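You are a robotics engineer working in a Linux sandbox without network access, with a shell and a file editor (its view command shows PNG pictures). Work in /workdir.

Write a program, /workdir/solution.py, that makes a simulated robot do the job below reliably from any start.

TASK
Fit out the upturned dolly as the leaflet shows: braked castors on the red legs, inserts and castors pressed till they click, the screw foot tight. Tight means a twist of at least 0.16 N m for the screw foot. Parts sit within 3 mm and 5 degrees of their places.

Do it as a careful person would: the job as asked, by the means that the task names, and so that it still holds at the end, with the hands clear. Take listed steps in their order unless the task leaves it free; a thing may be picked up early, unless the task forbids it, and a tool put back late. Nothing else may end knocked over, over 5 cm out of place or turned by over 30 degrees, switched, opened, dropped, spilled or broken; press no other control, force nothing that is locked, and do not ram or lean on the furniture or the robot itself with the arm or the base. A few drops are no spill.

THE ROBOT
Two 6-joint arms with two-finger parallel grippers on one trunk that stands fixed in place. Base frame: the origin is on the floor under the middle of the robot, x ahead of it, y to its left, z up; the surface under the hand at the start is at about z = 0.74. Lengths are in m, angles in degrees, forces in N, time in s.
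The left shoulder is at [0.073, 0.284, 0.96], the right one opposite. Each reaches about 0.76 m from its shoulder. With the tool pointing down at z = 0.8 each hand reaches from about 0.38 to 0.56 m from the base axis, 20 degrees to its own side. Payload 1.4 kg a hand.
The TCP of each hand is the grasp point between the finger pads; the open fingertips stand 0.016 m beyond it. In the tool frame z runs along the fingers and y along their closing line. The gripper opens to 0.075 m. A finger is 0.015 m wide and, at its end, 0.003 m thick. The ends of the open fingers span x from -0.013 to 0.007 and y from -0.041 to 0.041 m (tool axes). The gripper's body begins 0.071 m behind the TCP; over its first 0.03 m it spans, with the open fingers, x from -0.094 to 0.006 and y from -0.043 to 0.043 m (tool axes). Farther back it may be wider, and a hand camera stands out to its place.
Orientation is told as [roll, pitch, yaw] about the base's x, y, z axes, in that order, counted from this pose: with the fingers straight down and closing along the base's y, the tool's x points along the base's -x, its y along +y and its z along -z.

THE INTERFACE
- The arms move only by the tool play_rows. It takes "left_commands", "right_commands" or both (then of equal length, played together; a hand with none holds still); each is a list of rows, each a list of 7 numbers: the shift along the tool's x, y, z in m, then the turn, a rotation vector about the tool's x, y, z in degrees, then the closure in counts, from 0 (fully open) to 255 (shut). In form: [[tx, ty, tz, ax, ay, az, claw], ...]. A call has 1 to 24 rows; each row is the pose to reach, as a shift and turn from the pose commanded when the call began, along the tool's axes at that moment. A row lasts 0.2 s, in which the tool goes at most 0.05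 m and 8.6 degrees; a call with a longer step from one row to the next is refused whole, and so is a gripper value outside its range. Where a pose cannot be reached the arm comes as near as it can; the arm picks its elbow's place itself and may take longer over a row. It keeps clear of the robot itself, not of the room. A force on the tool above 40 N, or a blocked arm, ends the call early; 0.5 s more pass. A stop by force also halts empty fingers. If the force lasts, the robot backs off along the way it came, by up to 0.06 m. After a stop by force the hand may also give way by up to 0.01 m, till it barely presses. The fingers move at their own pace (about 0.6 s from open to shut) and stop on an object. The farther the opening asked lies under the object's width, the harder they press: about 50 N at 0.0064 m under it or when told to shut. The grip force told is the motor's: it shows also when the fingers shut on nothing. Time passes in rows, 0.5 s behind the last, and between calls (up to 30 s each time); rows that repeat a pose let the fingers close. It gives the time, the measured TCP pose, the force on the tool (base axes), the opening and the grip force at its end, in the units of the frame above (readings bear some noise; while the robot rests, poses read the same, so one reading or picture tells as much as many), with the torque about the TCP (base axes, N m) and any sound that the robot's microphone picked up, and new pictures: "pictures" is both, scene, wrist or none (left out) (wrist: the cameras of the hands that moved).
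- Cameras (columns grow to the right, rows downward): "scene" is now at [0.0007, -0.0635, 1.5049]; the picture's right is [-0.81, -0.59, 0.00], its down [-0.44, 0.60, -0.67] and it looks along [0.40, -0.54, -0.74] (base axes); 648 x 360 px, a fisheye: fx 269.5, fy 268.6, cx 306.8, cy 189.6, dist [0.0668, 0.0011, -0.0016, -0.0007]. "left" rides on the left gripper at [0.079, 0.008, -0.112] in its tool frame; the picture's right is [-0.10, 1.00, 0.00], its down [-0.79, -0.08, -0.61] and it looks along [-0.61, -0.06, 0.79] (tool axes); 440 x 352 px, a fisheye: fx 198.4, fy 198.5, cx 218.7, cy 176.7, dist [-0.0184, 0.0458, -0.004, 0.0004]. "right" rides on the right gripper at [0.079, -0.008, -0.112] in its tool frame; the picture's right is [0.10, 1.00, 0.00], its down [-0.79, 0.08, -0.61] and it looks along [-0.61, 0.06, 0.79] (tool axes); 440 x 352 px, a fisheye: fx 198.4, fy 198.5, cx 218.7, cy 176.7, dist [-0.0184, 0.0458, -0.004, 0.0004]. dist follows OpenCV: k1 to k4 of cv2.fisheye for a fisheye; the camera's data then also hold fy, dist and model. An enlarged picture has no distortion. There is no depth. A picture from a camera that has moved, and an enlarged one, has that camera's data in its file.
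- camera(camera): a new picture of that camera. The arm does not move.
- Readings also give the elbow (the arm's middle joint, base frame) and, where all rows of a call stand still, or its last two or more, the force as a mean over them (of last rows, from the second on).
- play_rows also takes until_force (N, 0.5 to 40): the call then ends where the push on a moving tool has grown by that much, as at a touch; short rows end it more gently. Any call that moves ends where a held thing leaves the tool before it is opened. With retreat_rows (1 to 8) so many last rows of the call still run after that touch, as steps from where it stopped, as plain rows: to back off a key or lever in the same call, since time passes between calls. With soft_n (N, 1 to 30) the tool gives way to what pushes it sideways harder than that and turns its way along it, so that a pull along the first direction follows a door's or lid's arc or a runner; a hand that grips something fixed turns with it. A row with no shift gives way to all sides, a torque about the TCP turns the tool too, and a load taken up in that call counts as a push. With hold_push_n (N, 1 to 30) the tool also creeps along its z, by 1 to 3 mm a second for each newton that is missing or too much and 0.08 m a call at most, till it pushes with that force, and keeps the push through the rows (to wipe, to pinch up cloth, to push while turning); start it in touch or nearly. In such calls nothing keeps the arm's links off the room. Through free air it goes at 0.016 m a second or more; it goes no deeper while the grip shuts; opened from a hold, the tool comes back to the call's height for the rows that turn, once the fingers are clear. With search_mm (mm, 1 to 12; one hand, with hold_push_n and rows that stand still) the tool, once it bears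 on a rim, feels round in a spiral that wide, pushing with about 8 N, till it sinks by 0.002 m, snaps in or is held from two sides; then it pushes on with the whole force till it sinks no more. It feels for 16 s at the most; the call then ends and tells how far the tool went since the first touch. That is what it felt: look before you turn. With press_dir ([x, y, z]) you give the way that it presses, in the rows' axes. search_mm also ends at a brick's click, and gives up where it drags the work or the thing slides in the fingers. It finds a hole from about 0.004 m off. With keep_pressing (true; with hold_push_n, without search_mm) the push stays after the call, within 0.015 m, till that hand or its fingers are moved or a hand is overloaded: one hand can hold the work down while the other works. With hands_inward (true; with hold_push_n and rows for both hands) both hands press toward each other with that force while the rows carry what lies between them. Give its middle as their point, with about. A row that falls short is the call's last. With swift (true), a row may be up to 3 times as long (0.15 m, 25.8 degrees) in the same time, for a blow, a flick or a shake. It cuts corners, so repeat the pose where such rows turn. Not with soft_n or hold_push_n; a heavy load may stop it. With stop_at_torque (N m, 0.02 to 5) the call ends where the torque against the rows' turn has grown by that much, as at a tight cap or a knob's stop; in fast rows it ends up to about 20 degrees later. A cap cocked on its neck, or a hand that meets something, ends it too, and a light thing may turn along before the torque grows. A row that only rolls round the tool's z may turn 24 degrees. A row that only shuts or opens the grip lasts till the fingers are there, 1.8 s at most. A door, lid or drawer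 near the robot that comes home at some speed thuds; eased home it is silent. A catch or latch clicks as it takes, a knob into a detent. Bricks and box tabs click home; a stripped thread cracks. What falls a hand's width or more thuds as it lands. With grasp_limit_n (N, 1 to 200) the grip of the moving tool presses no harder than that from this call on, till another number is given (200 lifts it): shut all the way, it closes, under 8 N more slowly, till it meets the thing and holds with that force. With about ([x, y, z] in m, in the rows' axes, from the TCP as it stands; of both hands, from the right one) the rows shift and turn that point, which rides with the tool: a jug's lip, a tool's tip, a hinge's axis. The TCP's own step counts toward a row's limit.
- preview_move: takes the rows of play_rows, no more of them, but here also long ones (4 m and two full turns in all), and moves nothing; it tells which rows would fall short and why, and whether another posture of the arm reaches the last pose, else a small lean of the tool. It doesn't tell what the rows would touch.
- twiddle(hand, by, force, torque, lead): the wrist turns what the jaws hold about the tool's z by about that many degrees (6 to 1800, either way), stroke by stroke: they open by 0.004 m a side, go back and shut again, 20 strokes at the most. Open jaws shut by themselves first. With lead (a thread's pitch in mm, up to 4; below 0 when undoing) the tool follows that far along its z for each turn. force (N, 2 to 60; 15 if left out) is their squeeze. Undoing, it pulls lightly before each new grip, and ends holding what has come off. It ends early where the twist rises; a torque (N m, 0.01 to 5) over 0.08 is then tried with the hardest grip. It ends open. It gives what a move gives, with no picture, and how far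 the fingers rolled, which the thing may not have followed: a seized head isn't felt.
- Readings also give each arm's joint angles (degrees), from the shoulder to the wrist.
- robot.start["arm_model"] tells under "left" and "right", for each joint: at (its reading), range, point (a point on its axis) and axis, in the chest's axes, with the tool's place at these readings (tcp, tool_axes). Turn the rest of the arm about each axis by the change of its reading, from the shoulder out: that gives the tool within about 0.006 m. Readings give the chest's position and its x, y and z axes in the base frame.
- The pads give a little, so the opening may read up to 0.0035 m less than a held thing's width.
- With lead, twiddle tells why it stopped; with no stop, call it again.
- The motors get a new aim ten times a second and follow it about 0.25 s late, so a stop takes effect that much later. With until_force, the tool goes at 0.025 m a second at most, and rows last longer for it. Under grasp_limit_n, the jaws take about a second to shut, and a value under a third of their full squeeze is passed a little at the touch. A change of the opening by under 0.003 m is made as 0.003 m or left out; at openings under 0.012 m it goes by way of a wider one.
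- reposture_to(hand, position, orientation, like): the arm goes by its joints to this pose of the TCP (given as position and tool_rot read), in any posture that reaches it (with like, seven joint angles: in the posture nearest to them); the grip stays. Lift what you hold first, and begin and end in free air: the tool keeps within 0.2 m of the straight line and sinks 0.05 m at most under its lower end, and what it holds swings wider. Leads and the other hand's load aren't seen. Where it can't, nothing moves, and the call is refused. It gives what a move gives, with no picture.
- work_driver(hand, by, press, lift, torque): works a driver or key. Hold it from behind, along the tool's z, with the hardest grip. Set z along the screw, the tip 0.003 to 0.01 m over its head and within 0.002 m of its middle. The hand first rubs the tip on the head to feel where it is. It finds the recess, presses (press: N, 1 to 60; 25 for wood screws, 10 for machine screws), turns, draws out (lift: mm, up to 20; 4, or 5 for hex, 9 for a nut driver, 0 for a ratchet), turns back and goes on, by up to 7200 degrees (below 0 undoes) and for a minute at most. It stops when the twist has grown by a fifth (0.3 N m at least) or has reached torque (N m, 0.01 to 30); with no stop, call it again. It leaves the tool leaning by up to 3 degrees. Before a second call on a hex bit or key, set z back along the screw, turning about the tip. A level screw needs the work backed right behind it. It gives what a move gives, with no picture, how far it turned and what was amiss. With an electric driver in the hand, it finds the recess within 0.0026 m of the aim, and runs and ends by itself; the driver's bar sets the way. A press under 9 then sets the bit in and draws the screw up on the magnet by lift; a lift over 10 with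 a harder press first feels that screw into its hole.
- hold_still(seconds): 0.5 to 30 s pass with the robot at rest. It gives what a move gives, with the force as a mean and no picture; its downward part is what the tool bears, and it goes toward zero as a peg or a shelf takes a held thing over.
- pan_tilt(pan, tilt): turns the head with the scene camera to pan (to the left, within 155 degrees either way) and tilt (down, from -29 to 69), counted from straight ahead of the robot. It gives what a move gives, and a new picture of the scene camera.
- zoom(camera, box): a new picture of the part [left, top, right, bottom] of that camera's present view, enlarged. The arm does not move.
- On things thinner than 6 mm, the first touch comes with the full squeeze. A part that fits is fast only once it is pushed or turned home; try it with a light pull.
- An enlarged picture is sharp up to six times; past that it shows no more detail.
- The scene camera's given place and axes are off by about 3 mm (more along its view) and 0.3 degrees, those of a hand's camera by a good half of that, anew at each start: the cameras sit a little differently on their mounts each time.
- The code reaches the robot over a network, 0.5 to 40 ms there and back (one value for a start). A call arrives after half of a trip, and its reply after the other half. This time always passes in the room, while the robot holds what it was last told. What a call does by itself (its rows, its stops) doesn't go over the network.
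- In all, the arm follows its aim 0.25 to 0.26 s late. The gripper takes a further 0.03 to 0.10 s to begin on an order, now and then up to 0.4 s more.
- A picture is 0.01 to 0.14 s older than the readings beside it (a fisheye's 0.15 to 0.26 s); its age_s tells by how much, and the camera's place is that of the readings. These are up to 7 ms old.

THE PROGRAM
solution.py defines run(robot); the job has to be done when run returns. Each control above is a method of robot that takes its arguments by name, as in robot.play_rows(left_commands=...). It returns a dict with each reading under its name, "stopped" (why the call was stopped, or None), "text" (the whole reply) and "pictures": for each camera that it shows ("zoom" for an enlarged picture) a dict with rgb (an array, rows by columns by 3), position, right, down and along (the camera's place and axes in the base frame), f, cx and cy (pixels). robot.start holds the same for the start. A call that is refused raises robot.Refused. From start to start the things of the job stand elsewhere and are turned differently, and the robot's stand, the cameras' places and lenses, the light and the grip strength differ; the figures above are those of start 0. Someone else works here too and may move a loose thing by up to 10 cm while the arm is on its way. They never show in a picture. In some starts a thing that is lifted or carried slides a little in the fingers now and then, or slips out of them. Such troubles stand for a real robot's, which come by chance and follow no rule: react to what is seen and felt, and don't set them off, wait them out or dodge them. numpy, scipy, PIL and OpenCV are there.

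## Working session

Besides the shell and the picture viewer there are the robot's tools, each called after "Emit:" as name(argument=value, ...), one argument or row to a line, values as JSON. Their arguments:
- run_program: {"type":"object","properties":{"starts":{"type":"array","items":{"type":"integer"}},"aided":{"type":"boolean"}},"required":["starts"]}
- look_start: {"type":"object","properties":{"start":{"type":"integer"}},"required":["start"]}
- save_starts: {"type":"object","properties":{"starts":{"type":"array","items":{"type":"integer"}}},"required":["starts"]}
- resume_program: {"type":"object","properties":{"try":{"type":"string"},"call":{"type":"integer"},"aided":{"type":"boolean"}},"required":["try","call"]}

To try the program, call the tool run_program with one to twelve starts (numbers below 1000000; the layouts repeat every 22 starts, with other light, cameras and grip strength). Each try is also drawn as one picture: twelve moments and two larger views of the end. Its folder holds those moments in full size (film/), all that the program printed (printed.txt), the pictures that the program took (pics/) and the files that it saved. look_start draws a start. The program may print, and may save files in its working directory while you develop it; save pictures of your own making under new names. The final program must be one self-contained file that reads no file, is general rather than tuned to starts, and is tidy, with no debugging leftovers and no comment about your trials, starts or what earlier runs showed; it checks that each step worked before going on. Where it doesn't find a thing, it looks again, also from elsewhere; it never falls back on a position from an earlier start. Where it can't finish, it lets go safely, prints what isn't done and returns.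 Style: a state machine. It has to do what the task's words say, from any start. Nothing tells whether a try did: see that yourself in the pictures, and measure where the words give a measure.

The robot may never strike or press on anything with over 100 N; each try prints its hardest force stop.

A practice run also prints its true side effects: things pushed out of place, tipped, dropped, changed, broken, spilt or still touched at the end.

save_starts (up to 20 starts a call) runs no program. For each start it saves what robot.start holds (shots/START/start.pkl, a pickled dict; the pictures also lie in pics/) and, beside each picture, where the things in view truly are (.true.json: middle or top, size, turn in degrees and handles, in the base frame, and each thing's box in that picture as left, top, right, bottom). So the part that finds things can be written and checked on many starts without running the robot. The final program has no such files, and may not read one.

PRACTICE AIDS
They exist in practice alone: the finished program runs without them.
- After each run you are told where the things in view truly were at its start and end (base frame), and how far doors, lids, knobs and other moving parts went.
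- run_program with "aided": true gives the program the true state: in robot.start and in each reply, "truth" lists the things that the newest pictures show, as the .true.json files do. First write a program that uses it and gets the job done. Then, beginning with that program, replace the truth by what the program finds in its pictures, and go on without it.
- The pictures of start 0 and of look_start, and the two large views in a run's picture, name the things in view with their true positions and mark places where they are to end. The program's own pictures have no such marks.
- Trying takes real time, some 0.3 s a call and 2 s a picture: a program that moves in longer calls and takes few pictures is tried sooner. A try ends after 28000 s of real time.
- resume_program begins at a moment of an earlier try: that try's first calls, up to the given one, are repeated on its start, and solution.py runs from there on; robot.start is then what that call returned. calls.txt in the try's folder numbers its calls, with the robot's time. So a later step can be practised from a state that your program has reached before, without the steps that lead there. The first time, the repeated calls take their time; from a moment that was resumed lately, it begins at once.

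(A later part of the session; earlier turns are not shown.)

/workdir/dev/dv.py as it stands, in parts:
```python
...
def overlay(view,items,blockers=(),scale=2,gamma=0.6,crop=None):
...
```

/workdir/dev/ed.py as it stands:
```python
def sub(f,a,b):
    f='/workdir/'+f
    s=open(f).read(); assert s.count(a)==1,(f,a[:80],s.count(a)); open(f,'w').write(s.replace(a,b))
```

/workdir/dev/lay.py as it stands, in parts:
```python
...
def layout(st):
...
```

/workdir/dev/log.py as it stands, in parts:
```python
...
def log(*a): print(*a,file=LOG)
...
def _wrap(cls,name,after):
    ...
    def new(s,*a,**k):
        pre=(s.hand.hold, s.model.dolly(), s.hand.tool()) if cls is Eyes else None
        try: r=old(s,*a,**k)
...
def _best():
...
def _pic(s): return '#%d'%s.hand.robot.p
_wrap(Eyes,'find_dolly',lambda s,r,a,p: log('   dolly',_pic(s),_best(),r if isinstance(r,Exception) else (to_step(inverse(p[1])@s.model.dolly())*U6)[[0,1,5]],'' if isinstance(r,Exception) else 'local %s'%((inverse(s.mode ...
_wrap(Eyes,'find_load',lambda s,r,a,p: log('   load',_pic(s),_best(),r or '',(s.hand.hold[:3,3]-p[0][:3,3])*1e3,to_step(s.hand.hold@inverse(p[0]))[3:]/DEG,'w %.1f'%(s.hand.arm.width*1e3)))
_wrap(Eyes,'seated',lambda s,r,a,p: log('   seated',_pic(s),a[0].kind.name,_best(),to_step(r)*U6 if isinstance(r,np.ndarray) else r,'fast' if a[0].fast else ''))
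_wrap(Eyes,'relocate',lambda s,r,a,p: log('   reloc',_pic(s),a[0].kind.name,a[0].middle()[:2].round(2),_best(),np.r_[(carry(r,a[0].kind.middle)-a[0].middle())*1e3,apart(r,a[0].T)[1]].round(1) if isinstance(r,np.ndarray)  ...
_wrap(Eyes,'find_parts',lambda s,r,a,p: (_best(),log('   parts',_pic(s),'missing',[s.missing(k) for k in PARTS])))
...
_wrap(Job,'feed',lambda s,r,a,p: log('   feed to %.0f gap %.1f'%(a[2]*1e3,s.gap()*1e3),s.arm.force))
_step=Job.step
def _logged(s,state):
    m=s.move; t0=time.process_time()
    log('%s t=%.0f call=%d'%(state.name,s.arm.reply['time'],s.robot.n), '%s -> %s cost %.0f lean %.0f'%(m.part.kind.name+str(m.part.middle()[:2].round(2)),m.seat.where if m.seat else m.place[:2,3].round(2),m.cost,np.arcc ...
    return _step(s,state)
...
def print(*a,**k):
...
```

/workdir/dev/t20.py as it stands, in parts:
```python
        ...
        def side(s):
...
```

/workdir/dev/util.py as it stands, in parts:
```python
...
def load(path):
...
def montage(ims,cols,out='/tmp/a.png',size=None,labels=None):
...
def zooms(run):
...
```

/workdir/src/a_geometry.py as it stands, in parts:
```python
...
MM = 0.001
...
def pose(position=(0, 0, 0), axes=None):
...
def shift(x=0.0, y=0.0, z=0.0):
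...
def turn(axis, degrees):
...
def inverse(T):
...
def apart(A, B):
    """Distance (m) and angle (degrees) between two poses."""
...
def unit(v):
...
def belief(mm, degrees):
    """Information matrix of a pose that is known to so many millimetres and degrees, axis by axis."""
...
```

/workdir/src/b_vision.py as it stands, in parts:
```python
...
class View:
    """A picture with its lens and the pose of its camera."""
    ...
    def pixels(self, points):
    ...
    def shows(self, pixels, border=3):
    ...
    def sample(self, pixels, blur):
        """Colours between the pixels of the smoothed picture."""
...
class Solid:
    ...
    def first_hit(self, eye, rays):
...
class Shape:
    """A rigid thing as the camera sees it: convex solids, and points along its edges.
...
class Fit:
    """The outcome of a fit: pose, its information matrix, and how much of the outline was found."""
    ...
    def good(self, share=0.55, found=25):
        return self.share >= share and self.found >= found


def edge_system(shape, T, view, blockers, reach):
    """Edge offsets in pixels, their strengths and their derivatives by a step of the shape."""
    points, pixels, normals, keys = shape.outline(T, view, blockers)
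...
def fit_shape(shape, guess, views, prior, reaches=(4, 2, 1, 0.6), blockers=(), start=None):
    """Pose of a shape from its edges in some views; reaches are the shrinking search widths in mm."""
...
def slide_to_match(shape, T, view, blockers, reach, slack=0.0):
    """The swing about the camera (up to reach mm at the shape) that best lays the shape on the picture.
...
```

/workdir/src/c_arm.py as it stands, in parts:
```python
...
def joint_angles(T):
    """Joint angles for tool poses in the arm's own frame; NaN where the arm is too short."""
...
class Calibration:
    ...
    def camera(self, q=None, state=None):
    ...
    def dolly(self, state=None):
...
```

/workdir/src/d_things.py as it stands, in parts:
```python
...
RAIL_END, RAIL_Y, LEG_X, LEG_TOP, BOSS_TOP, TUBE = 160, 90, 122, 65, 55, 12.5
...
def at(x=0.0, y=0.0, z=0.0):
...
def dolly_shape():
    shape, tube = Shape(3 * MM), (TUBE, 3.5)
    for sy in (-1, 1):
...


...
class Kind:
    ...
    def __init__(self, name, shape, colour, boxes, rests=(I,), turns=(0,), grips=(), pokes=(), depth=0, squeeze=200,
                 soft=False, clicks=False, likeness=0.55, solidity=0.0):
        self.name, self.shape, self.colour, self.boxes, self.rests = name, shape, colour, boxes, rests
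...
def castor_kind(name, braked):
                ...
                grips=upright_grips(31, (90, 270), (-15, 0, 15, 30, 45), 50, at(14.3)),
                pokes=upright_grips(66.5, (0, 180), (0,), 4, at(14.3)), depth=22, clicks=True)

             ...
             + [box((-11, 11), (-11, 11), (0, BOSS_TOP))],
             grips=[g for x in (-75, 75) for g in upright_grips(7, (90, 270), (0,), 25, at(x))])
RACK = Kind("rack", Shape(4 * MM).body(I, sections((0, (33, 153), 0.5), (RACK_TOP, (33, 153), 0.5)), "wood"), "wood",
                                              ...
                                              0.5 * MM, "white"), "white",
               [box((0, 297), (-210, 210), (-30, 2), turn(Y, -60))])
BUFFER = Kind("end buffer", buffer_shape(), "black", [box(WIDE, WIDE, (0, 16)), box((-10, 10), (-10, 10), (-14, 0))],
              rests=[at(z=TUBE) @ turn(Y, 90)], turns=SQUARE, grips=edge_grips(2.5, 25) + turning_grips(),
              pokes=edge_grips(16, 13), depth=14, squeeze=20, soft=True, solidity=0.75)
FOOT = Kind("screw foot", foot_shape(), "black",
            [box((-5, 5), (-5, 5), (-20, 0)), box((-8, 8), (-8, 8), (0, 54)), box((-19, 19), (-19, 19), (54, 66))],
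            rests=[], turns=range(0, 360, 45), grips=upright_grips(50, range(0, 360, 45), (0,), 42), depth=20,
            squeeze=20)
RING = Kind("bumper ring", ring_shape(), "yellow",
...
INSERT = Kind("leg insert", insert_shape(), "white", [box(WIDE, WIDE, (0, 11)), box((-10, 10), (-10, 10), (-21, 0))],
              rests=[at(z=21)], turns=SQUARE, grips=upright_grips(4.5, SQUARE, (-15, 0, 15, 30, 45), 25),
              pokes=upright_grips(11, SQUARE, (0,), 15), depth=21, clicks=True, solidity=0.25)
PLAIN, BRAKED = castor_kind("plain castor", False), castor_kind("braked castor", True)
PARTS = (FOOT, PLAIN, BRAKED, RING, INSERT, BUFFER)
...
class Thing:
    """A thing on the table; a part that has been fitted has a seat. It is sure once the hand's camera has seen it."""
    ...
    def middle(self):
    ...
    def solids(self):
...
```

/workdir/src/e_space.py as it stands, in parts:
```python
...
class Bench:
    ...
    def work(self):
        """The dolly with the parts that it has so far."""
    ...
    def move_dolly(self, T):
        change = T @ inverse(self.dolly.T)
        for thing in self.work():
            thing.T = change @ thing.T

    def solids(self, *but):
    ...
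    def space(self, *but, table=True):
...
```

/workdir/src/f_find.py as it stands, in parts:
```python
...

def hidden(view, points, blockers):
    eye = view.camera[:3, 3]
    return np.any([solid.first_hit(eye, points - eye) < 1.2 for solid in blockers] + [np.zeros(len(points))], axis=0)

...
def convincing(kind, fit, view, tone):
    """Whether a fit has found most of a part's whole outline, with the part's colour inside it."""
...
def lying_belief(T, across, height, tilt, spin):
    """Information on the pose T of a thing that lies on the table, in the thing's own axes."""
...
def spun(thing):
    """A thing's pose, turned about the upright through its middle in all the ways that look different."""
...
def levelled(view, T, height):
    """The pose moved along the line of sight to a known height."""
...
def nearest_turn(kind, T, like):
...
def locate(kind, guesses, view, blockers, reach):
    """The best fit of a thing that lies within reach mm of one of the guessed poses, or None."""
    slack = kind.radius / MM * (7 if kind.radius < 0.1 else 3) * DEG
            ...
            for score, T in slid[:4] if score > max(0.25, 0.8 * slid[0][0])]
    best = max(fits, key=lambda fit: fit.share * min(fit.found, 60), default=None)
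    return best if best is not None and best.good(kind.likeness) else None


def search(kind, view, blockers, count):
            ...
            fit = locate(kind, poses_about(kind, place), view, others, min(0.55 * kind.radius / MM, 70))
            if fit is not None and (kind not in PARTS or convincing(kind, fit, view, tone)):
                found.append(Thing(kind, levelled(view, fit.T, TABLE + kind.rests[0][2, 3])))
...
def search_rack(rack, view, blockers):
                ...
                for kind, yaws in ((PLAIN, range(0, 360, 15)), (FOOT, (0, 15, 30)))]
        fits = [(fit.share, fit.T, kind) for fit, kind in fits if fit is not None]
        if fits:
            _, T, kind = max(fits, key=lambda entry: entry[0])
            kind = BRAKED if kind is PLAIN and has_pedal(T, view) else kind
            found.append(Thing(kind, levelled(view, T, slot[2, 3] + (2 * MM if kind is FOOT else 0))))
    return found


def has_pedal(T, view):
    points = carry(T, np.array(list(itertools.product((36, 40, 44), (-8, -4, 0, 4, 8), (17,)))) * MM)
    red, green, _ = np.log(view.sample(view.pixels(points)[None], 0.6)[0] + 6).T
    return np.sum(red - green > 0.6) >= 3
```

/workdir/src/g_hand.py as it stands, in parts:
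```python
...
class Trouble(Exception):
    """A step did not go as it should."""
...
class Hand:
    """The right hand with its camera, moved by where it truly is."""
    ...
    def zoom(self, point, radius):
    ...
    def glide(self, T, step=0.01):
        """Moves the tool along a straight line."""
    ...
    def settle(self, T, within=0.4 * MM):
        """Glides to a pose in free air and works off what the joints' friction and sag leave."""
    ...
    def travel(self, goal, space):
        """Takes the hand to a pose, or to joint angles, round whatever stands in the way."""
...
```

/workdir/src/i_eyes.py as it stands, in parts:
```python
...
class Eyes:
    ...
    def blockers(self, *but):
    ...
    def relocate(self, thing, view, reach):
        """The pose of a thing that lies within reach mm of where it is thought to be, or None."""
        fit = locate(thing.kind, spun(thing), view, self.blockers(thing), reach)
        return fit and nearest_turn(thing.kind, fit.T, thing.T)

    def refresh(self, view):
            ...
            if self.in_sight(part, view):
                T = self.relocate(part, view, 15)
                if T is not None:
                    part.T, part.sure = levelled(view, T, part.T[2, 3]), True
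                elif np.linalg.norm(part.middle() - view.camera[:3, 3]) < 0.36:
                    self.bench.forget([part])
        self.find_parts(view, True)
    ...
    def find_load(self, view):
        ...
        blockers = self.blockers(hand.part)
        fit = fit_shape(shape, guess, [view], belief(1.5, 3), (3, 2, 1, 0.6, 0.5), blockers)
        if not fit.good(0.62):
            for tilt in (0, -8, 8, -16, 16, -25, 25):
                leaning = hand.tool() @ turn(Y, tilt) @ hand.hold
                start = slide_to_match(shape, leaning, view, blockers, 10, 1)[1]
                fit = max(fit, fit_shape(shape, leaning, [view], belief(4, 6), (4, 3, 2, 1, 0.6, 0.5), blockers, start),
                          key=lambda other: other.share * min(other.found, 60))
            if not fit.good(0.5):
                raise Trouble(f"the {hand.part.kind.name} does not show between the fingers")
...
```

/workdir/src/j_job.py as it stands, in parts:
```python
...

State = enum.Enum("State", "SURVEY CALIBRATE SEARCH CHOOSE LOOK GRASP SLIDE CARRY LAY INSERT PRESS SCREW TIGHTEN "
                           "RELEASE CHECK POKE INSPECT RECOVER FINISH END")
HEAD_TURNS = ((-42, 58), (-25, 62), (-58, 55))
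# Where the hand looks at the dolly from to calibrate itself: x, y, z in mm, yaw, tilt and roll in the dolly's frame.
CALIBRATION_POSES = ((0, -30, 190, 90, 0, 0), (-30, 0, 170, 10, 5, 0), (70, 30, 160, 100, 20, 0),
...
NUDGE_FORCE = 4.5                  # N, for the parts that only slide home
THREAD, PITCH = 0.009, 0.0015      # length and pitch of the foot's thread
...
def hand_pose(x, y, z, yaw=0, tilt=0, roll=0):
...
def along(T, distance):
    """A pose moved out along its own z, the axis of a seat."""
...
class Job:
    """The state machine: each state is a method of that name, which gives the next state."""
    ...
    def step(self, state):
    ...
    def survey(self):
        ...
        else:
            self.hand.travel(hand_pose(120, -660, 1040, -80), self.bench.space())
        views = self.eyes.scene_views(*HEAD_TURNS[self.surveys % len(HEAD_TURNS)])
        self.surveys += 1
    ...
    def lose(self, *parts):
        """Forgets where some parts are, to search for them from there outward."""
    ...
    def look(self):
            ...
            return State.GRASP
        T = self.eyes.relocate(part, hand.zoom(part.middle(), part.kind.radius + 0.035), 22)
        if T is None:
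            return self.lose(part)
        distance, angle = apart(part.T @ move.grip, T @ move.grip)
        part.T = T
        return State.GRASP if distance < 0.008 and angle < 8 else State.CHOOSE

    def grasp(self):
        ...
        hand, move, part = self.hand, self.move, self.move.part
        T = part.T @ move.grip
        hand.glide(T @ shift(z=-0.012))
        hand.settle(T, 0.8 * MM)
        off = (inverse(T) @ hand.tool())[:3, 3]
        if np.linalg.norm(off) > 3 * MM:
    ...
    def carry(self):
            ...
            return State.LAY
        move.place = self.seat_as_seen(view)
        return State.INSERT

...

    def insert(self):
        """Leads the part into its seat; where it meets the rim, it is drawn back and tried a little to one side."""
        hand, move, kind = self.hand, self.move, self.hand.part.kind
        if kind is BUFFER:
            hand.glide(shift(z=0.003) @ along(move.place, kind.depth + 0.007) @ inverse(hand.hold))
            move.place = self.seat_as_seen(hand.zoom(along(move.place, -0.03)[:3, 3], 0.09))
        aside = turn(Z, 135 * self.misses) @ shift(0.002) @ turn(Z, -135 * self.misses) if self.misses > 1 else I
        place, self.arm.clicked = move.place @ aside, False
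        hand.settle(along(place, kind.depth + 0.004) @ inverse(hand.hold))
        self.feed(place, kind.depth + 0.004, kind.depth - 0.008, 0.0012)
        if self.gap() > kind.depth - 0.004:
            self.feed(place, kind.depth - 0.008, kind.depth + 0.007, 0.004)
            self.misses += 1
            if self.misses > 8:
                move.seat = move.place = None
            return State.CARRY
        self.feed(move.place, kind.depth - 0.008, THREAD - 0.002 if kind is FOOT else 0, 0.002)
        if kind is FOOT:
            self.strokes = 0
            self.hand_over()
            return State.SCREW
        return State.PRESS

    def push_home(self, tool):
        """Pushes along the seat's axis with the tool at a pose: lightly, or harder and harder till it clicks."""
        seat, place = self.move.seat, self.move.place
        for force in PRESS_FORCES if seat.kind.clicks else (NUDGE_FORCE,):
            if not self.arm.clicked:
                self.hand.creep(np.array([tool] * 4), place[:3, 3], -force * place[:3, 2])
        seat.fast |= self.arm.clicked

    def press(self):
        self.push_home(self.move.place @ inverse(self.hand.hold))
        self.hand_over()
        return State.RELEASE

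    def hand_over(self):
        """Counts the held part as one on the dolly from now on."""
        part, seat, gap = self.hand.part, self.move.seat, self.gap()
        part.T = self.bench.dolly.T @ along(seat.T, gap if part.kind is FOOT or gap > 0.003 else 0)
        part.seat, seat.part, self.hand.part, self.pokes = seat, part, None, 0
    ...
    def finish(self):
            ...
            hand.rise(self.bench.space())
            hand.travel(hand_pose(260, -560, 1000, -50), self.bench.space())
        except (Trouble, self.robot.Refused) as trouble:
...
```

```bash
cd /workdir; grep "reloc\|parts\|SEARCH" runs/029_start2/log.txt | cut -c1-150 | head -64; tail -75 runs/029_start3/log.txt | cut -c1-150 | grep -v "^   feed\|settle"
```

```text
   parts #3 missing [1, 2, 2, 4, 4, 4]
   parts #3 missing [1, 2, 2, 4, 4, 4]
SEARCH t=41 call=19 
   reloc #9 plain castor [ 0.44 -0.15] 184/0.81 x4 [ 0.4  3.1 -1.6  0.6]
   reloc #9 screw foot [ 0.37 -0.14] 114/0.81 x3 [ 1.5  3.  -3.8  1.1]
   reloc #9 braked castor [ 0.32 -0.17] 178/0.70 x4 [-0.9  3.9 -4.2  0.8]
   reloc #9 plain castor [ 0.25 -0.17] 120/0.42 x4 None
   reloc #9 bumper ring [ 0.55 -0.04] 232/0.92 x4 [ 4.7  5.9 -5.7  2.7]
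   reloc #9 bumper ring [ 0.42 -0.03] 224/0.89 x4 [ 1.4  6.3 -4.4  7. ]
   reloc #9 bumper ring [ 0.32 -0.  ] 235/0.90 x4 [ 0.1  7.6 -5.5  0.1]
   reloc #9 bumper ring [0.23 0.01] 252/0.91 x4 [-1.5  7.2 -3.5  0.3]
   parts #9 missing [0, 1, 1, 0, 4, 4]
SEARCH t=46 call=21 
   reloc #10 braked castor [ 0.5  -0.14] 231/0.84 x4 [ 0.9  1.6 -1.4  1.5]
   reloc #10 plain castor [ 0.44 -0.14] 199/0.85 x3 [ 1.1 -0.6 -0.9  0.6]
   reloc #10 screw foot [ 0.37 -0.14] 106/0.80 x3 [ 1.4 -0.4 -1.2  0.5]
   reloc #10 bumper ring [ 0.55 -0.04] 224/0.88 x4 [ 5.7  1.9 -6.2  4.7]
   reloc #10 bumper ring [ 0.42 -0.02] 247/0.90 x4 [ 2.6  1.  -3.4  7.8]
   parts #10 missing [0, 1, 0, 0, 4, 4]
SEARCH t=54 call=23 
   reloc #11 leg insert [ 0.29 -0.66] 165/0.95 x4 [-0.1 -2.6 -2.8  0.9]
   reloc #11 leg insert [ 0.44 -0.67] 164/0.92 x4 [ 3.3 -3.8 -3.5  1.5]
   reloc #11 leg insert [ 0.38 -0.61] 173/0.91 x4 [ 2.4 -2.3 -4.   1. ]
   reloc #11 end buffer [ 0.54 -0.72] 127/0.98 x4 [ 3.7 -4.9 -2.7  1.4]
   parts #11 missing [0, 1, 0, 0, 0, 0]
SEARCH t=63 call=25 
   reloc #12 leg insert [ 0.29 -0.66] 167/0.98 x4 [ 1.7 -0.2 -0.3  0.5]
   reloc #12 leg insert [ 0.44 -0.68] 151/0.86 x4 [ 4.2 -0.9 -2.6  2. ]
   reloc #12 leg insert [ 0.38 -0.61] 150/0.83 x4 [ 2.7 -0.2 -2.1  2.1]
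   reloc #12 end buffer [ 0.54 -0.73] 87/0.66 x4 [  4.2  -2.2  -0.2 107.7]
   reloc #12 leg insert [ 0.37 -0.71] 164/0.92 x4 [ 3.8 -1.1 -2.6  1.3]
   reloc #12 end buffer [ 0.37 -0.78] 128/0.98 x4 [ 4.  -2.7 -3.1  1.7]
   reloc #12 end buffer [ 0.31 -0.72] 126/0.98 x4 [ 2.  -1.4 -1.5  1.6]
   reloc #12 end buffer [ 0.24 -0.73] 147/0.99 x4 [ 1.5 -1.4 -0.4  0.3]
   parts #12 missing [0, 1, 0, 0, 0, 0]
SEARCH t=67 call=27 
   reloc #13 leg insert [ 0.45 -0.68] 178/0.99 x4 [-1.5  2.5 -1.1  1.8]
   reloc #13 end buffer [ 0.55 -0.73] 77/0.57 x4 [-2.7  2.9  0.1  4.6]
   reloc #13 leg insert [ 0.38 -0.71] 178/0.99 x4 [-2.1  2.4 -0.5  0.2]
   reloc #13 end buffer [ 0.37 -0.78] 131/0.98 x4 [-1.5  2.  -1.5  0.3]
   parts #13 missing [0, 1, 0, 0, 0, 0]
SEARCH t=72 call=29 
   reloc #14 leg insert [ 0.29 -0.66] 141/0.95 x4 [-1.5 -0.3 -1.8  0.8]
   reloc #14 leg insert [ 0.44 -0.67] 159/0.88 x4 [ 1.9 -3.5 -2.1  0.4]
   reloc #14 leg insert [ 0.38 -0.61] 134/0.69 x4 [-0.1  0.  -2.7  0.7]
   reloc #14 leg insert [ 0.37 -0.71] 175/0.96 x4 [ 1.4 -3.8 -2.5  0.1]
   reloc #14 end buffer [ 0.37 -0.77] 128/0.98 x4 [ 0.8 -4.4 -1.9  0.4]
   reloc #14 end buffer [ 0.31 -0.72] 127/0.92 x4 [-1.4  0.  -0.7  0.3]
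   reloc #14 end buffer [ 0.25 -0.74] 138/0.97 x4 [-1.6  0.4 -0.2  0.6]
   parts #14 missing [0, 1, 0, 0, 0, 0]
SEARCH t=76 call=31 
   parts #15 missing [0, 1, 0, 0, 0, 0]
SEARCH t=82 call=33 
   parts #16 missing [0, 1, 0, 0, 0, 0]
SEARCH t=85 call=35 
   parts #17 missing [0, 1, 0, 0, 0, 0]
SEARCH t=89 call=37 
   reloc #18 braked castor [ 0.5  -0.14] 231/0.81 x4 [ 0.4  1.8 -2.6  1.4]
   reloc #18 plain castor [ 0.44 -0.14] 207/0.80 x4 [-0.6  1.2 -1.7  0.4]
   reloc #18 screw foot [ 0.38 -0.14] 97/0.73 x3 [-1.3  1.3 -0.9  0.2]
   reloc #18 braked castor [ 0.31 -0.16] 178/0.51 x4 None
   reloc #18 bumper ring [ 0.56 -0.04] 195/0.90 x4 [ 1.3  2.8 -4.2  2.6]
   reloc #18 bumper ring [ 0.42 -0.02] 241/0.88 x4 [-0.5  2.6 -4.1  3. ]
   reloc #18 bumper ring [0.32 0.  ] 243/0.88 x4 [-0.3  1.2 -1.9  0.3]
   reloc #66 bumper ring [ 0.58 -0.11] 190/0.95 x4 [ 2.  -1.5 -3.6  0.8]
   reloc #66 bumper ring [0.33 0.02] 268/0.97 x4 [-0.1  0.  -1.6  0.3]
   reloc #66 bumper ring [0.25 0.02] 260/0.95 x4 [-0.4 -0.  -0.5  0.3]
   parts #66 missing [0, 0, 0, 0, 0, 1]
SEARCH t=608 call=290 
   reloc #67 braked castor [ 0.3  -0.14] 181/0.75 x4 [1.1 0.6 0.2 0.8]
   reloc #67 bumper ring [0.43 0.01] 269/0.98 x4 [ 2.5  2.1 -2.6  0.3]
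   reloc #67 bumper ring [0.33 0.02] 262/0.95 x4 [ 0.9  1.2 -0.6  0.8]
   reloc #67 bumper ring [0.25 0.02] 265/0.97 x4 [0.9 0.6 0.1 0.5]
   reloc #67 end buffer [ 0.36 -0.04] 154/0.97 x4 [ 1.2  1.2 -1.   0.5]
   parts #67 missing [0, 0, 0, 0, 0, 1]
SEARCH t=616 call=292 
   reloc #68 braked castor [ 0.49 -0.13] 202/0.80 x4 [ 1.3  0.4 -0.6  0.5]
   reloc #68 plain castor [ 0.43 -0.13] 203/0.84 x4 [ 0.9  0.4 -0.4  0.2]
   reloc #68 bumper ring [0.43 0.01] 255/0.94 x4 [ 0.4 -0.6 -1.6  0.3]
   reloc #68 bumper ring [ 0.58 -0.11] 181/0.94 x4 [ 3.1  0.3 -2.1  0.3]
   reloc #68 bumper ring [0.33 0.02] 284/0.97 x4 [-0.1 -0.7  0.2  0.6]
   reloc #68 end buffer [ 0.36 -0.04] 103/1.00 x4 [ 0.  -0.5 -1.6  0.4]
   parts #68 missing [0, 0, 0, 0, 0, 1]
SEARCH t=622 call=294 
SURVEY t=622 call=294 
>>> survey: a pose is out of reach
RECOVER t=622 call=294 
CHOOSE t=631 call=297 
SEARCH t=631 call=297 
   reloc #69 braked castor [ 0.49 -0.13] 225/0.76 x4 [ 0.9  1.  -1.4  1.5]
   reloc #69 plain castor [ 0.43 -0.13] 206/0.85 x4 [ 0.2  0.7 -0.8  0.2]
   reloc #69 screw foot [ 0.37 -0.12] 121/0.81 x3 [ 0.2  0.8 -0.3  0.3]
   reloc #69 braked castor [ 0.31 -0.14] 241/0.73 x4 [-0.5 -0.3  0.3  0.4]
   reloc #69 bumper ring [0.43 0.01] 248/0.92 x4 [ 1.   2.1 -3.5  0.5]
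   reloc #69 bumper ring [0.33 0.02] 253/0.93 x4 [-0.4  0.9 -1.7  0.8]
   reloc #69 bumper ring [0.25 0.02] 270/0.98 x4 [-0.8 -0.3 -0.9  0.5]
   parts #69 missing [0, 0, 0, 0, 0, 1]
SEARCH t=634 call=299 
   reloc #70 braked castor [ 0.49 -0.13] 266/0.88 x4 [ 1.6 -1.4 -1.3  1.3]
   reloc #70 plain castor [ 0.43 -0.13] 218/0.84 x4 [ 1.4 -1.2 -1.5  0.3]
   reloc #70 screw foot [ 0.37 -0.12] 97/0.76 x3 [ 1.3 -1.  -0.3  0.2]
   reloc #70 braked castor [ 0.31 -0.14] 215/0.62 x4 [ 0.9 -0.5 -1.5  0.8]
   reloc #70 bumper ring [0.43 0.01] 230/0.92 x4 [ 2.3  0.  -2.6  0.5]
   reloc #70 bumper ring [ 0.58 -0.11] 182/0.95 x4 [ 3.3 -0.2 -2.9  0.6]
   reloc #70 bumper ring [0.33 0.02] 262/0.95 x4 [ 1.7 -0.1 -1.9  0.1]
   reloc #70 bumper ring [0.25 0.02] 265/0.97 x4 [ 1.4 -0.3 -0.9  0.8]
   reloc #70 end buffer [ 0.36 -0.04] 127/0.98 x4 [ 1.7 -0.2 -2.5  0.1]
   parts #70 missing [0, 0, 0, 0, 0, 1]
SEARCH t=642 call=301 
   reloc #71 braked castor [ 0.31 -0.14] 180/0.81 x4 [-0.4  0.4  0.1  0.9]
   reloc #71 bumper ring [0.43 0.01] 270/0.98 x4 [ 1.2  1.4 -2.3  1.6]
   reloc #71 bumper ring [0.34 0.02] 266/0.96 x4 [-0.3  1.1 -0.4  0.7]
   reloc #71 bumper ring [0.25 0.02] 260/0.96 x4 [-0.5  1.1  0.   0.8]
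   reloc #71 end buffer [ 0.36 -0.04] 154/0.97 x4 [-0.2  0.9 -0.9  0.2]
   parts #71 missing [0, 0, 0, 0, 0, 1]
SEARCH t=648 call=303 
   reloc #72 braked castor [ 0.49 -0.13] 201/0.79 x4 [-0.5  0.6 -0.4  0.5]
   reloc #72 plain castor [ 0.43 -0.13] 202/0.84 x4 [-0.4  0.6 -0.6  0.1]
   reloc #72 bumper ring [0.43 0.01] 262/0.97 x4 [-0.1  0.1 -1.2  0.7]
   reloc #72 bumper ring [ 0.58 -0.11] 179/0.92 x4 [ 1.4  0.3 -2.5  0.6]
   reloc #72 bumper ring [0.34 0.02] 285/0.98 x4 [-0.3 -0.   0.   0.4]
   reloc #72 end buffer [ 0.36 -0.04] 102/1.00 x4 [-0.2  0.3 -1.8  0.2]
   parts #72 missing [0, 0, 0, 0, 0, 1]
SEARCH t=655 call=305 
   reloc #73 leg insert [ 0.35 -0.56] 125/0.72 x4 [-0.7 -2.7 -3.2  0.4]
   parts #73 missing [0, 0, 0, 0, 0, 1]
SEARCH t=665 call=307 
   parts #74 missing [0, 0, 0, 0, 0, 1]
SEARCH t=671 call=309 
   parts #75 missing [0, 0, 0, 0, 0, 1]
SEARCH t=677 call=311 
   reloc #76 leg insert [ 0.35 -0.65] 163/0.96 x4 [ 1.1 -1.7 -4.2  0.9]
   reloc #76 leg insert [ 0.22 -0.63] 126/0.95 x4 [-1.2 -0.9 -3.7  0.4]
   reloc #76 leg insert [ 0.35 -0.56] 136/0.84 x4 [ 1.1  0.5 -4.2  0.7]
   parts #76 missing [0, 0, 0, 0, 0, 0]
SEARCH t=683 call=313 
CHOOSE t=683 call=313 
FINISH t=683 call=313 
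>>> Not done: end buffer at the blue corner 1, end buffer at the blue corner 2, screw foot at the middle boss, bumper ring at the blue corner 1, bumpe
```

```bash
cd /workdir/dev; python - <<'E'
from ed import sub
sub('src/d_things.py',"shape, tube = Shape(3 * MM), (TUBE, 3.5)","shape, tube = Shape(3 * MM, gloss=0.55), (TUBE, 3.6)")
E
cat > q6.py <<'E'
from lay import *
import sys
run=sys.argv[1]; st=int(run.split('start')[1]); Zs=zooms(run); ims=[]; L=layout(st)
for n in map(int,sys.argv[2:]):
    v=View(load(Zs[n]))
    # correct the camera by the rings
    for t in [t for t in L if t.kind in(PLAIN,BRAKED)]:
        px=v.pixels(t.middle())
        if not v.shows(px,20) or np.linalg.norm(t.middle()-v.camera[:3,3])>.33: continue
        B=[s for u in L if u is not t for s in u.solids()]
        s,T=slide_to_match(t.kind.shape,t.T,v,[],20,1); 
        f=fit_shape(t.kind.shape,T,[v],belief(8,3),(5,3,2,1.2,.8),[])
        print(n,t.kind.name,f.found,round(f.share,2)); px=v.pixels(carry(f.T,t.kind.middle))
        c=np.clip(px,65,v.size-65).astype(int); ims.append(overlay(v,[(t.kind.shape,f.T)],[],4,crop=(c[0]-65,c[1]-65,c[0]+65,c[1]+65)))
montage(ims[:6],3)
E
rm -f /tmp/a.png; python q6.py 029_start2 9 18
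```

```text
9 plain castor 128 0.47
9 braked castor 176 0.64
18 plain castor 214 0.73
18 braked castor 184 0.51
18 braked castor 267 0.77
```

View /tmp/a.png

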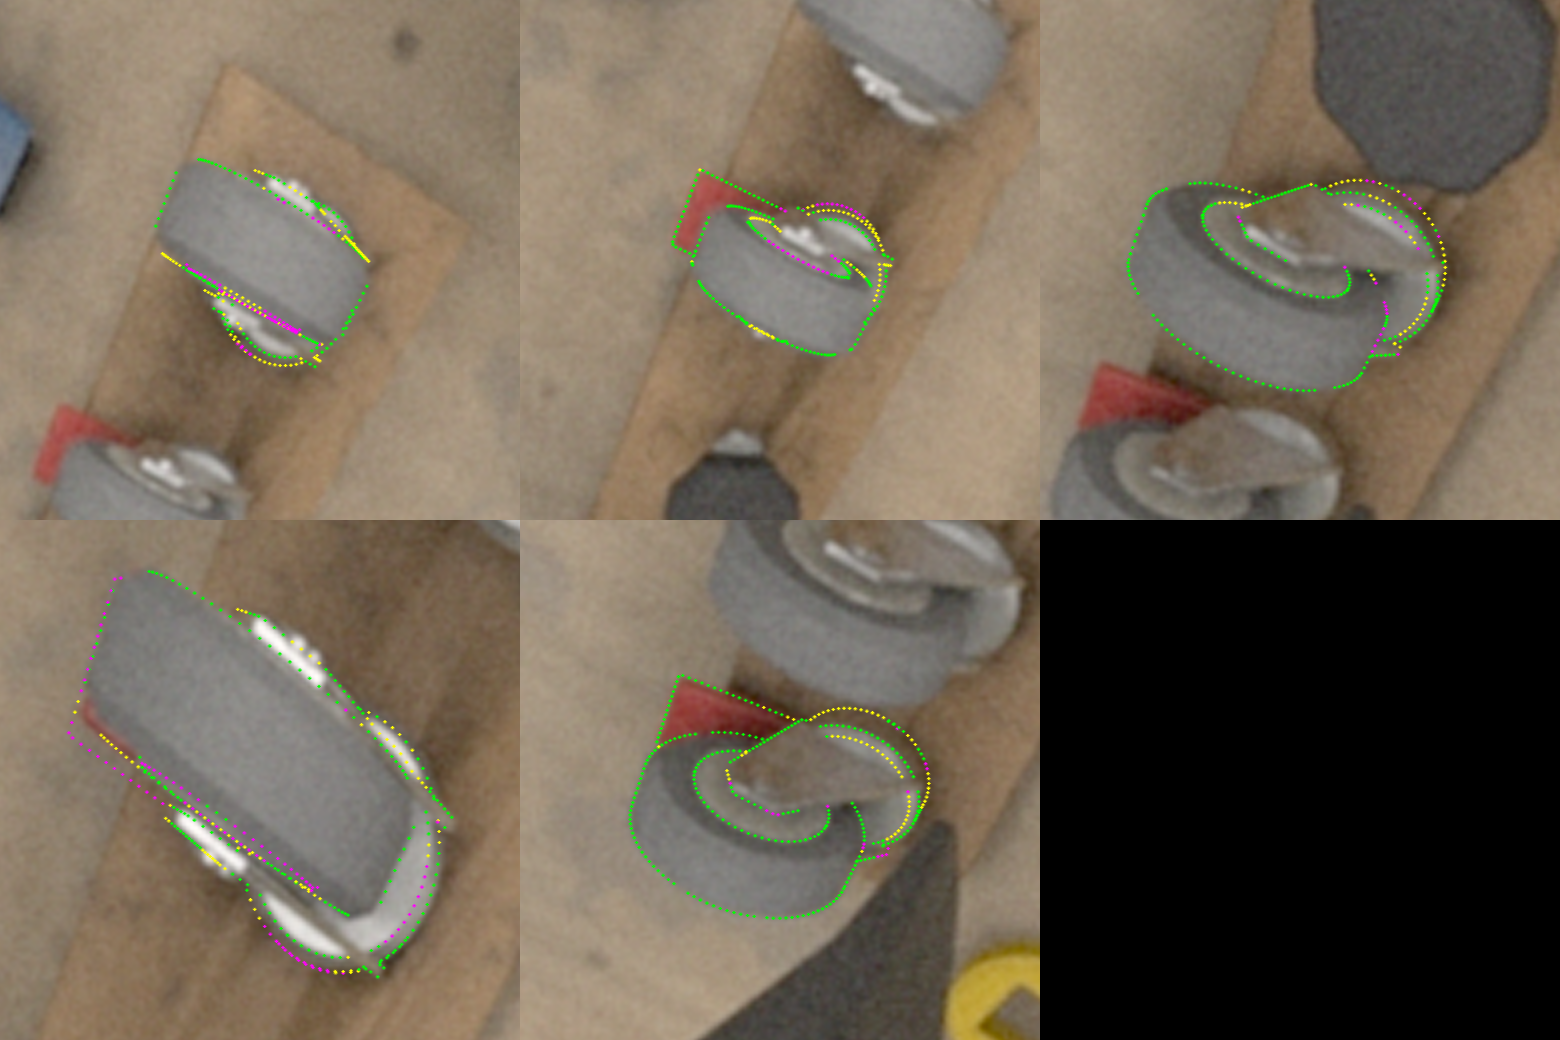

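```bash
cd /workdir/dev; python - <<'E'
from ed import sub
# dolly pose drift
sub('src/e_space.py','''        for thing in self.work():
            thing.T = change @ thing.T
''','''        for thing in self.work():
            thing.T = T if thing is self.dolly else change @ thing.T
''')
f='src/f_find.py'
sub(f,'''    best = max(fits, key=lambda fit: fit.share * min(fit.found, 60), default=None)
    return best if best is not None and best.good(kind.likeness) else None
''','''    return max((fit for fit in fits if fit.good(0.33)), key=Fit.worth, default=None)
''')
sub(f,'''    """The best fit of a thing that lies within reach mm of one of the guessed poses, or None."""''','''    """The best fit of a thing within reach mm of one of the guessed poses; None if nothing like it is there."""''')
sub(f,"if fit is not None and (kind not in PARTS or convincing(kind, fit, view, tone)):","if fit and fit.good(kind.likeness) and (kind not in PARTS or convincing(kind, fit, view, tone)):")
sub(f,"for fit, kind in fits if fit is not None]","for fit, kind in fits if fit and fit.good(kind.likeness)]")
sub(f,'''            kind = BRAKED if kind is PLAIN and has_pedal(T, view) else kind
            found.append(Thing(kind, levelled(view, T, slot[2, 3] + (2 * MM if kind is FOOT else 0))))
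    return found


def has_pedal(T, view):
    points = carry(T, np.array(list(itertools.product((36, 40, 44), (-8, -4, 0, 4, 8), (17,)))) * MM)
    red, green, _ = np.log(view.sample(view.pixels(points)[None], 0.6)[0] + 6).T
    return np.sum(red - green > 0.6) >= 3
''','''            kind = castor_sort(T, view, blockers) if kind is PLAIN else kind
            if kind is not None:
                found.append(Thing(kind, levelled(view, T, slot[2, 3] + (2 * MM if kind is FOOT else 0))))
    return found


def castor_sort(T, view, blockers):
    """Braked or plain, by the red pedal; None if the pedal's place does not show."""
    points = carry(T, np.array(list(itertools.product((28, 32, 36, 40, 44), (-9, -6, -3, 0, 3, 6, 9), (16,)))) * MM)
    points = points[~hidden(view, points, list(blockers) + Thing(PLAIN, T).solids(), 1.0)]
    if len(points) < 4:
        return None
    red, green, _ = np.log(view.sample(view.pixels(points)[None], 0.6)[0] + 6).T
    return BRAKED if np.mean(red - green > 0.6) > 0.25 else PLAIN
''')
sub(f,'''def hidden(view, points, blockers):
    eye = view.camera[:3, 3]
    return np.any([solid.first_hit(eye, points - eye) < 1.2 for solid''','''def hidden(view, points, blockers, depth=1.2):
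    """Which points have a blocker before them, or behind them within so many times their distance."""
    eye = view.camera[:3, 3]
    return np.any([solid.first_hit(eye, points - eye) < depth for solid''')
sub('src/b_vision.py','''        return self.share >= share and self.found >= found
''','''        return self.share >= share and self.found >= found

    def worth(self):
        return self.share * min(self.found, 60)
''')
f='src/d_things.py'
sub(f,"likeness=0.55, solidity=0.0","likeness=0.7, solidity=0.0")
sub(f,"depth=22, clicks=True)","depth=22, clicks=True, likeness=0.58)")
sub(f,"(0,), 25, at(x))])","(0,), 25, at(x))], likeness=0.55)")
sub(f,"turn(Y, -60))])\nBUFFER","turn(Y, -60))], likeness=0.55)\nBUFFER")
sub(f,"            squeeze=20)","            squeeze=20, likeness=0.58)")
f='src/i_eyes.py'
sub(f,'''        """The pose of a thing that lies within reach mm of where it is thought to be, or None."""
        fit = locate(thing.kind, spun(thing), view, self.blockers(thing), reach)
        return fit and nearest_turn(thing.kind, fit.T, thing.T)
''','''        """The fit of a thing within reach mm of where it is thought to be, or None."""
        fit = locate(thing.kind, spun(thing), view, self.blockers(thing), reach)
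        if fit is not None:
            fit.T = nearest_turn(thing.kind, fit.T, thing.T)
        return fit

    def trim(self, thing, view):
        """Corrects the pose of a thing that is known to within a few millimetres; tells whether that worked."""
        prior = lying_belief(thing.T, 3, 1.2, 0.5, 4)
        fit = fit_shape(thing.kind.shape, thing.T, [view], prior, (4, 2, 1, 0.6), self.blockers(thing))
        if fit.good(thing.kind.likeness - 0.1):
            thing.T = fit.T
        return thing.T is fit.T
''')
sub(f,'''                T = self.relocate(part, view, 15)
                if T is not None:
                    part.T, part.sure = levelled(view, T, part.T[2, 3]), True
                elif np.linalg.norm(part.middle() - view.camera[:3, 3]) < 0.36:
''','''                fit = self.relocate(part, view, 15)
                if fit and fit.good(part.kind.likeness):
                    part.T, part.sure = levelled(view, fit.T, part.T[2, 3]), True
                elif fit is None and np.linalg.norm(part.middle() - view.camera[:3, 3]) < 0.36:
''')
sub(f,'''        fit = fit_shape(shape, guess, [view], belief(1.5, 3), (3, 2, 1, 0.6, 0.5), blockers)
        if not fit.good(0.62):
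            for tilt in (0, -8, 8, -16, 16, -25, 25):
                leaning = hand.tool() @ turn(Y, tilt) @ hand.hold
                start = slide_to_match(shape, leaning, view, blockers, 10, 1)[1]
                fit = max(fit, fit_shape(shape, leaning, [view], belief(4, 6), (4, 3, 2, 1, 0.6, 0.5), blockers, start),
                          key=lambda other: other.share * min(other.found, 60))
''','''        fit = fit_shape(shape, guess, [view], belief(1.5, 2), (3, 2, 1, 0.6, 0.5), blockers)
        if not fit.good(hand.part.kind.likeness + 0.08):
            for tilt in range(-40, 41, 10):
                leaning = hand.tool() @ at(z=8) @ turn(Y, tilt) @ at(z=-8) @ hand.hold
                start = slide_to_match(shape, leaning, view, blockers, 10, 1)[1]
                other = fit_shape(shape, leaning, [view], belief(4, 6), (4, 3, 2, 1, 0.6, 0.5), blockers, start)
                if other.worth() > 1.08 * fit.worth() and abs((inverse(hand.tool()) @ other.T)[1, 3] - hand.hold[1, 3]) < 0.004:
                    fit = other
''')
f='src/j_job.py'
sub(f,'''            self.hand.travel(hand_pose(120, -660, 1040, -80), self.bench.space())
''','''            self.hand.travel(hand_pose(*PARKING[self.surveys % 2]), self.bench.space())
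''')
sub(f,"# Where the hand looks at the dolly from","PARKING = ((230, -620, 1000, -60), (260, 0, 1000, 55))    # x, y, z in mm and yaw\n# Where the hand looks at the dolly from")
sub(f,"hand.travel(hand_pose(260, -560, 1000, -50), self.bench.space())","hand.travel(hand_pose(*PARKING[0]), self.bench.space())")
sub(f,'''        T = self.eyes.relocate(part, hand.zoom(part.middle(), part.kind.radius + 0.035), 22)
        if T is None:
            return self.lose(part)
        distance, angle = apart(part.T @ move.grip, T @ move.grip)
        part.T = T
''','''        fit = self.eyes.relocate(part, hand.zoom(part.middle(), part.kind.radius + 0.035), 22)
        if fit is None or not fit.good(part.kind.likeness - 0.05):
            return self.lose(part)
        distance, angle = apart(part.T @ move.grip, fit.T @ move.grip)
        part.T = fit.T
''')
sub(f,'''        T = part.T @ move.grip
        hand.glide(T @ shift(z=-0.012))
        hand.settle(T, 0.8 * MM)
''','''        hand.glide(part.T @ move.grip @ shift(z=-0.014))
        if part is not self.bench.dolly and not self.eyes.trim(part, hand.zoom(part.middle(), part.kind.radius + 0.015)):
            raise Trouble(f"the {part.kind.name} is no longer before the fingers")
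        T = part.T @ move.grip
        hand.settle(T, 0.8 * MM)
''')
s=open('../'+f).read()
a=s.index('    def insert(self):'); b=s.index('    def push_home(self, tool):')
s=s[:a]+'''    def insert(self):
        """Leads a part down into its seat; where it meets the rim, it is drawn back and tried a little to one side."""
        hand, move, kind = self.hand, self.move, self.hand.part.kind
        aside = turn(Z, 135 * self.misses) @ shift(0.002) @ turn(Z, -135 * self.misses) if self.misses > 1 else I
        place, self.arm.clicked = move.place @ aside, False
        hand.settle(along(place, kind.depth + 0.004) @ inverse(hand.hold), 0.6 * MM)
        self.feed(place, kind.depth + 0.004, kind.depth - 0.009, 0.0012)
        if self.gap() > kind.depth - 0.003:
            return self.draw_back(place)
        self.feed(move.place, kind.depth - 0.009, THREAD - 0.002 if kind is FOOT else 0, 0.002)
        if kind is FOOT:
            self.strokes = 0
            self.hand_over()
            return State.RELEASE if hand.tool()[2, 2] > -0.99 else State.SCREW
        return State.PRESS

    def plug(self):
        """Feels for the table with the buffer, which sets its height, and pushes it into the rail step by step."""
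        hand, move, tool = self.hand, self.move, inverse(self.hand.hold)
        hand.glide(shift(z=0.003) @ along(move.place, BUFFER.depth + 0.007) @ tool)
        move.place = self.seat_as_seen(hand.zoom(along(move.place, -0.02)[:3, 3], 0.08))
        before = along(move.place, BUFFER.depth + 0.006)
        hand.creep(np.array([before @ tool] * 4), before[:3, 3], -3.5 * Z)
        height = np.clip(hand.load().T[2, 3] - before[2, 3], -0.002, 0.002)
        aside = np.cross(Z, before[:3, 2]) * (0, 0, 1.3, -1.3)[self.misses % 4] * MM
        move.place, force = pose(aside + Z * height) @ move.place, 0.0
        hand.settle(shift(z=0.001) @ along(move.place, BUFFER.depth + 0.004) @ tool, 0.7 * MM)
        while self.gap() > 0.003 and force <= NUDGE_FORCE:
            gap = self.gap()
            ahead = along(move.place, max(gap - 0.0045, 0))
            hand.creep(np.array([ahead @ tool] * 2), ahead[:3, 3], -force * ahead[:3, 2])
            force += NUDGE_FORCE / 5 * (gap - self.gap() < 0.0013)
        return State.PRESS if self.gap() < BUFFER.depth - 0.006 else self.draw_back(move.place)

    def draw_back(self, place):
        self.feed(place, self.gap(), self.hand.part.kind.depth + 0.009, 0.003)
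        self.misses += 1
        if self.misses > 7:
            self.move.seat = self.move.place = None
        return State.CARRY

'''+s[b:]
open('../'+f,'w').write(s)
sub(f,'''        move.place = self.seat_as_seen(view)
        return State.INSERT''','''        move.place = self.seat_as_seen(view)
        return State.PLUG if kind is BUFFER else State.INSERT''')
sub(f,"LAY INSERT PRESS","LAY INSERT PLUG PRESS")
f='dev/log.py'
sub(f,"np.r_[(carry(r,a[0].kind.middle)-a[0].middle())*1e3,apart(r,a[0].T)[1]].round(1) if isinstance(r,np.ndarray) else r))","np.r_[(carry(r.T,a[0].kind.middle)-a[0].middle())*1e3,apart(r.T,a[0].T)[1]].round(1) if isinstance(r,Fit) else r) if s.hand.state is not State.SEARCH or not (isinstance(r,Fit) and r.good(a[0].kind.likeness)) else _best())\n_wrap(Eyes,'trim',lambda s,r,a,p: log('   trim',_pic(s),_best(),r,(a[0].T[:3,3]-p[3][:3,3])@p[2][:3,:3]*1e3))")
sub(f,"s.hand.tool()) if cls is Eyes","s.hand.tool(), getattr(a[0],'T',None) if a else None, s.model.tool(s.hand.arm.q)) if cls is Eyes")
sub(f,"'local %s'%((inverse(s.model.dolly())@r)[:3,3]*1e3)","'local %s'%(((r@inverse(s.model.dolly())@s.hand.tool())[:3,3]-s.hand.tool()[:3,3])*1e3)")
sub(f,"    m=s.move; t0","    s.hand.state=state; m=s.move; t0")
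sub(f,"_step=Job.step","""_creep=Hand.creep
def creep(s,poses,point=None,force=0):
    r=_creep(s,poses,point,force)
    if s.state in(State.PLUG,State.PRESS,State.POKE,State.TIGHTEN) and s.job.move.place is not None:
        m=s.job.move; T=s.tool()@(s.hold if s.part else inverse(m.grip) if s.state is State.POKE else s.hold)
        d=T[:3,3]-m.place[:3,3]; ax=m.place[:3,2]; side=unit(np.cross(Z,ax)) if abs(ax[2])<.5 else X
        if s.state is State.TIGHTEN: log('      twist %.2f'%s.arm.twist)
        else: log('      F %.1f gap %.1f side %.1f up %.1f'%(np.linalg.norm(force),d@ax*1e3,d@side*1e3,d@np.cross(ax,side)*1e3),s.arm.force)
    return r
Hand.creep=creep
_step=Job.step""")
sub(f,"    J.run()","    J.hand.job=J\n    J.run()")
E
python - <<'E'
from dv import *
for p in PARKING: print(joint_angles(inverse(shift(.06,-.3,.96))@hand_pose(*p)))
E
cd ..; dev/build.sh log.py
```

```text
[-61.8018  32.1737  58.564   89.2623  -0.      -1.8018]
[56.1675 31.6419 59.3976 88.9605 -0.      1.1675]
2201 solution.py
```

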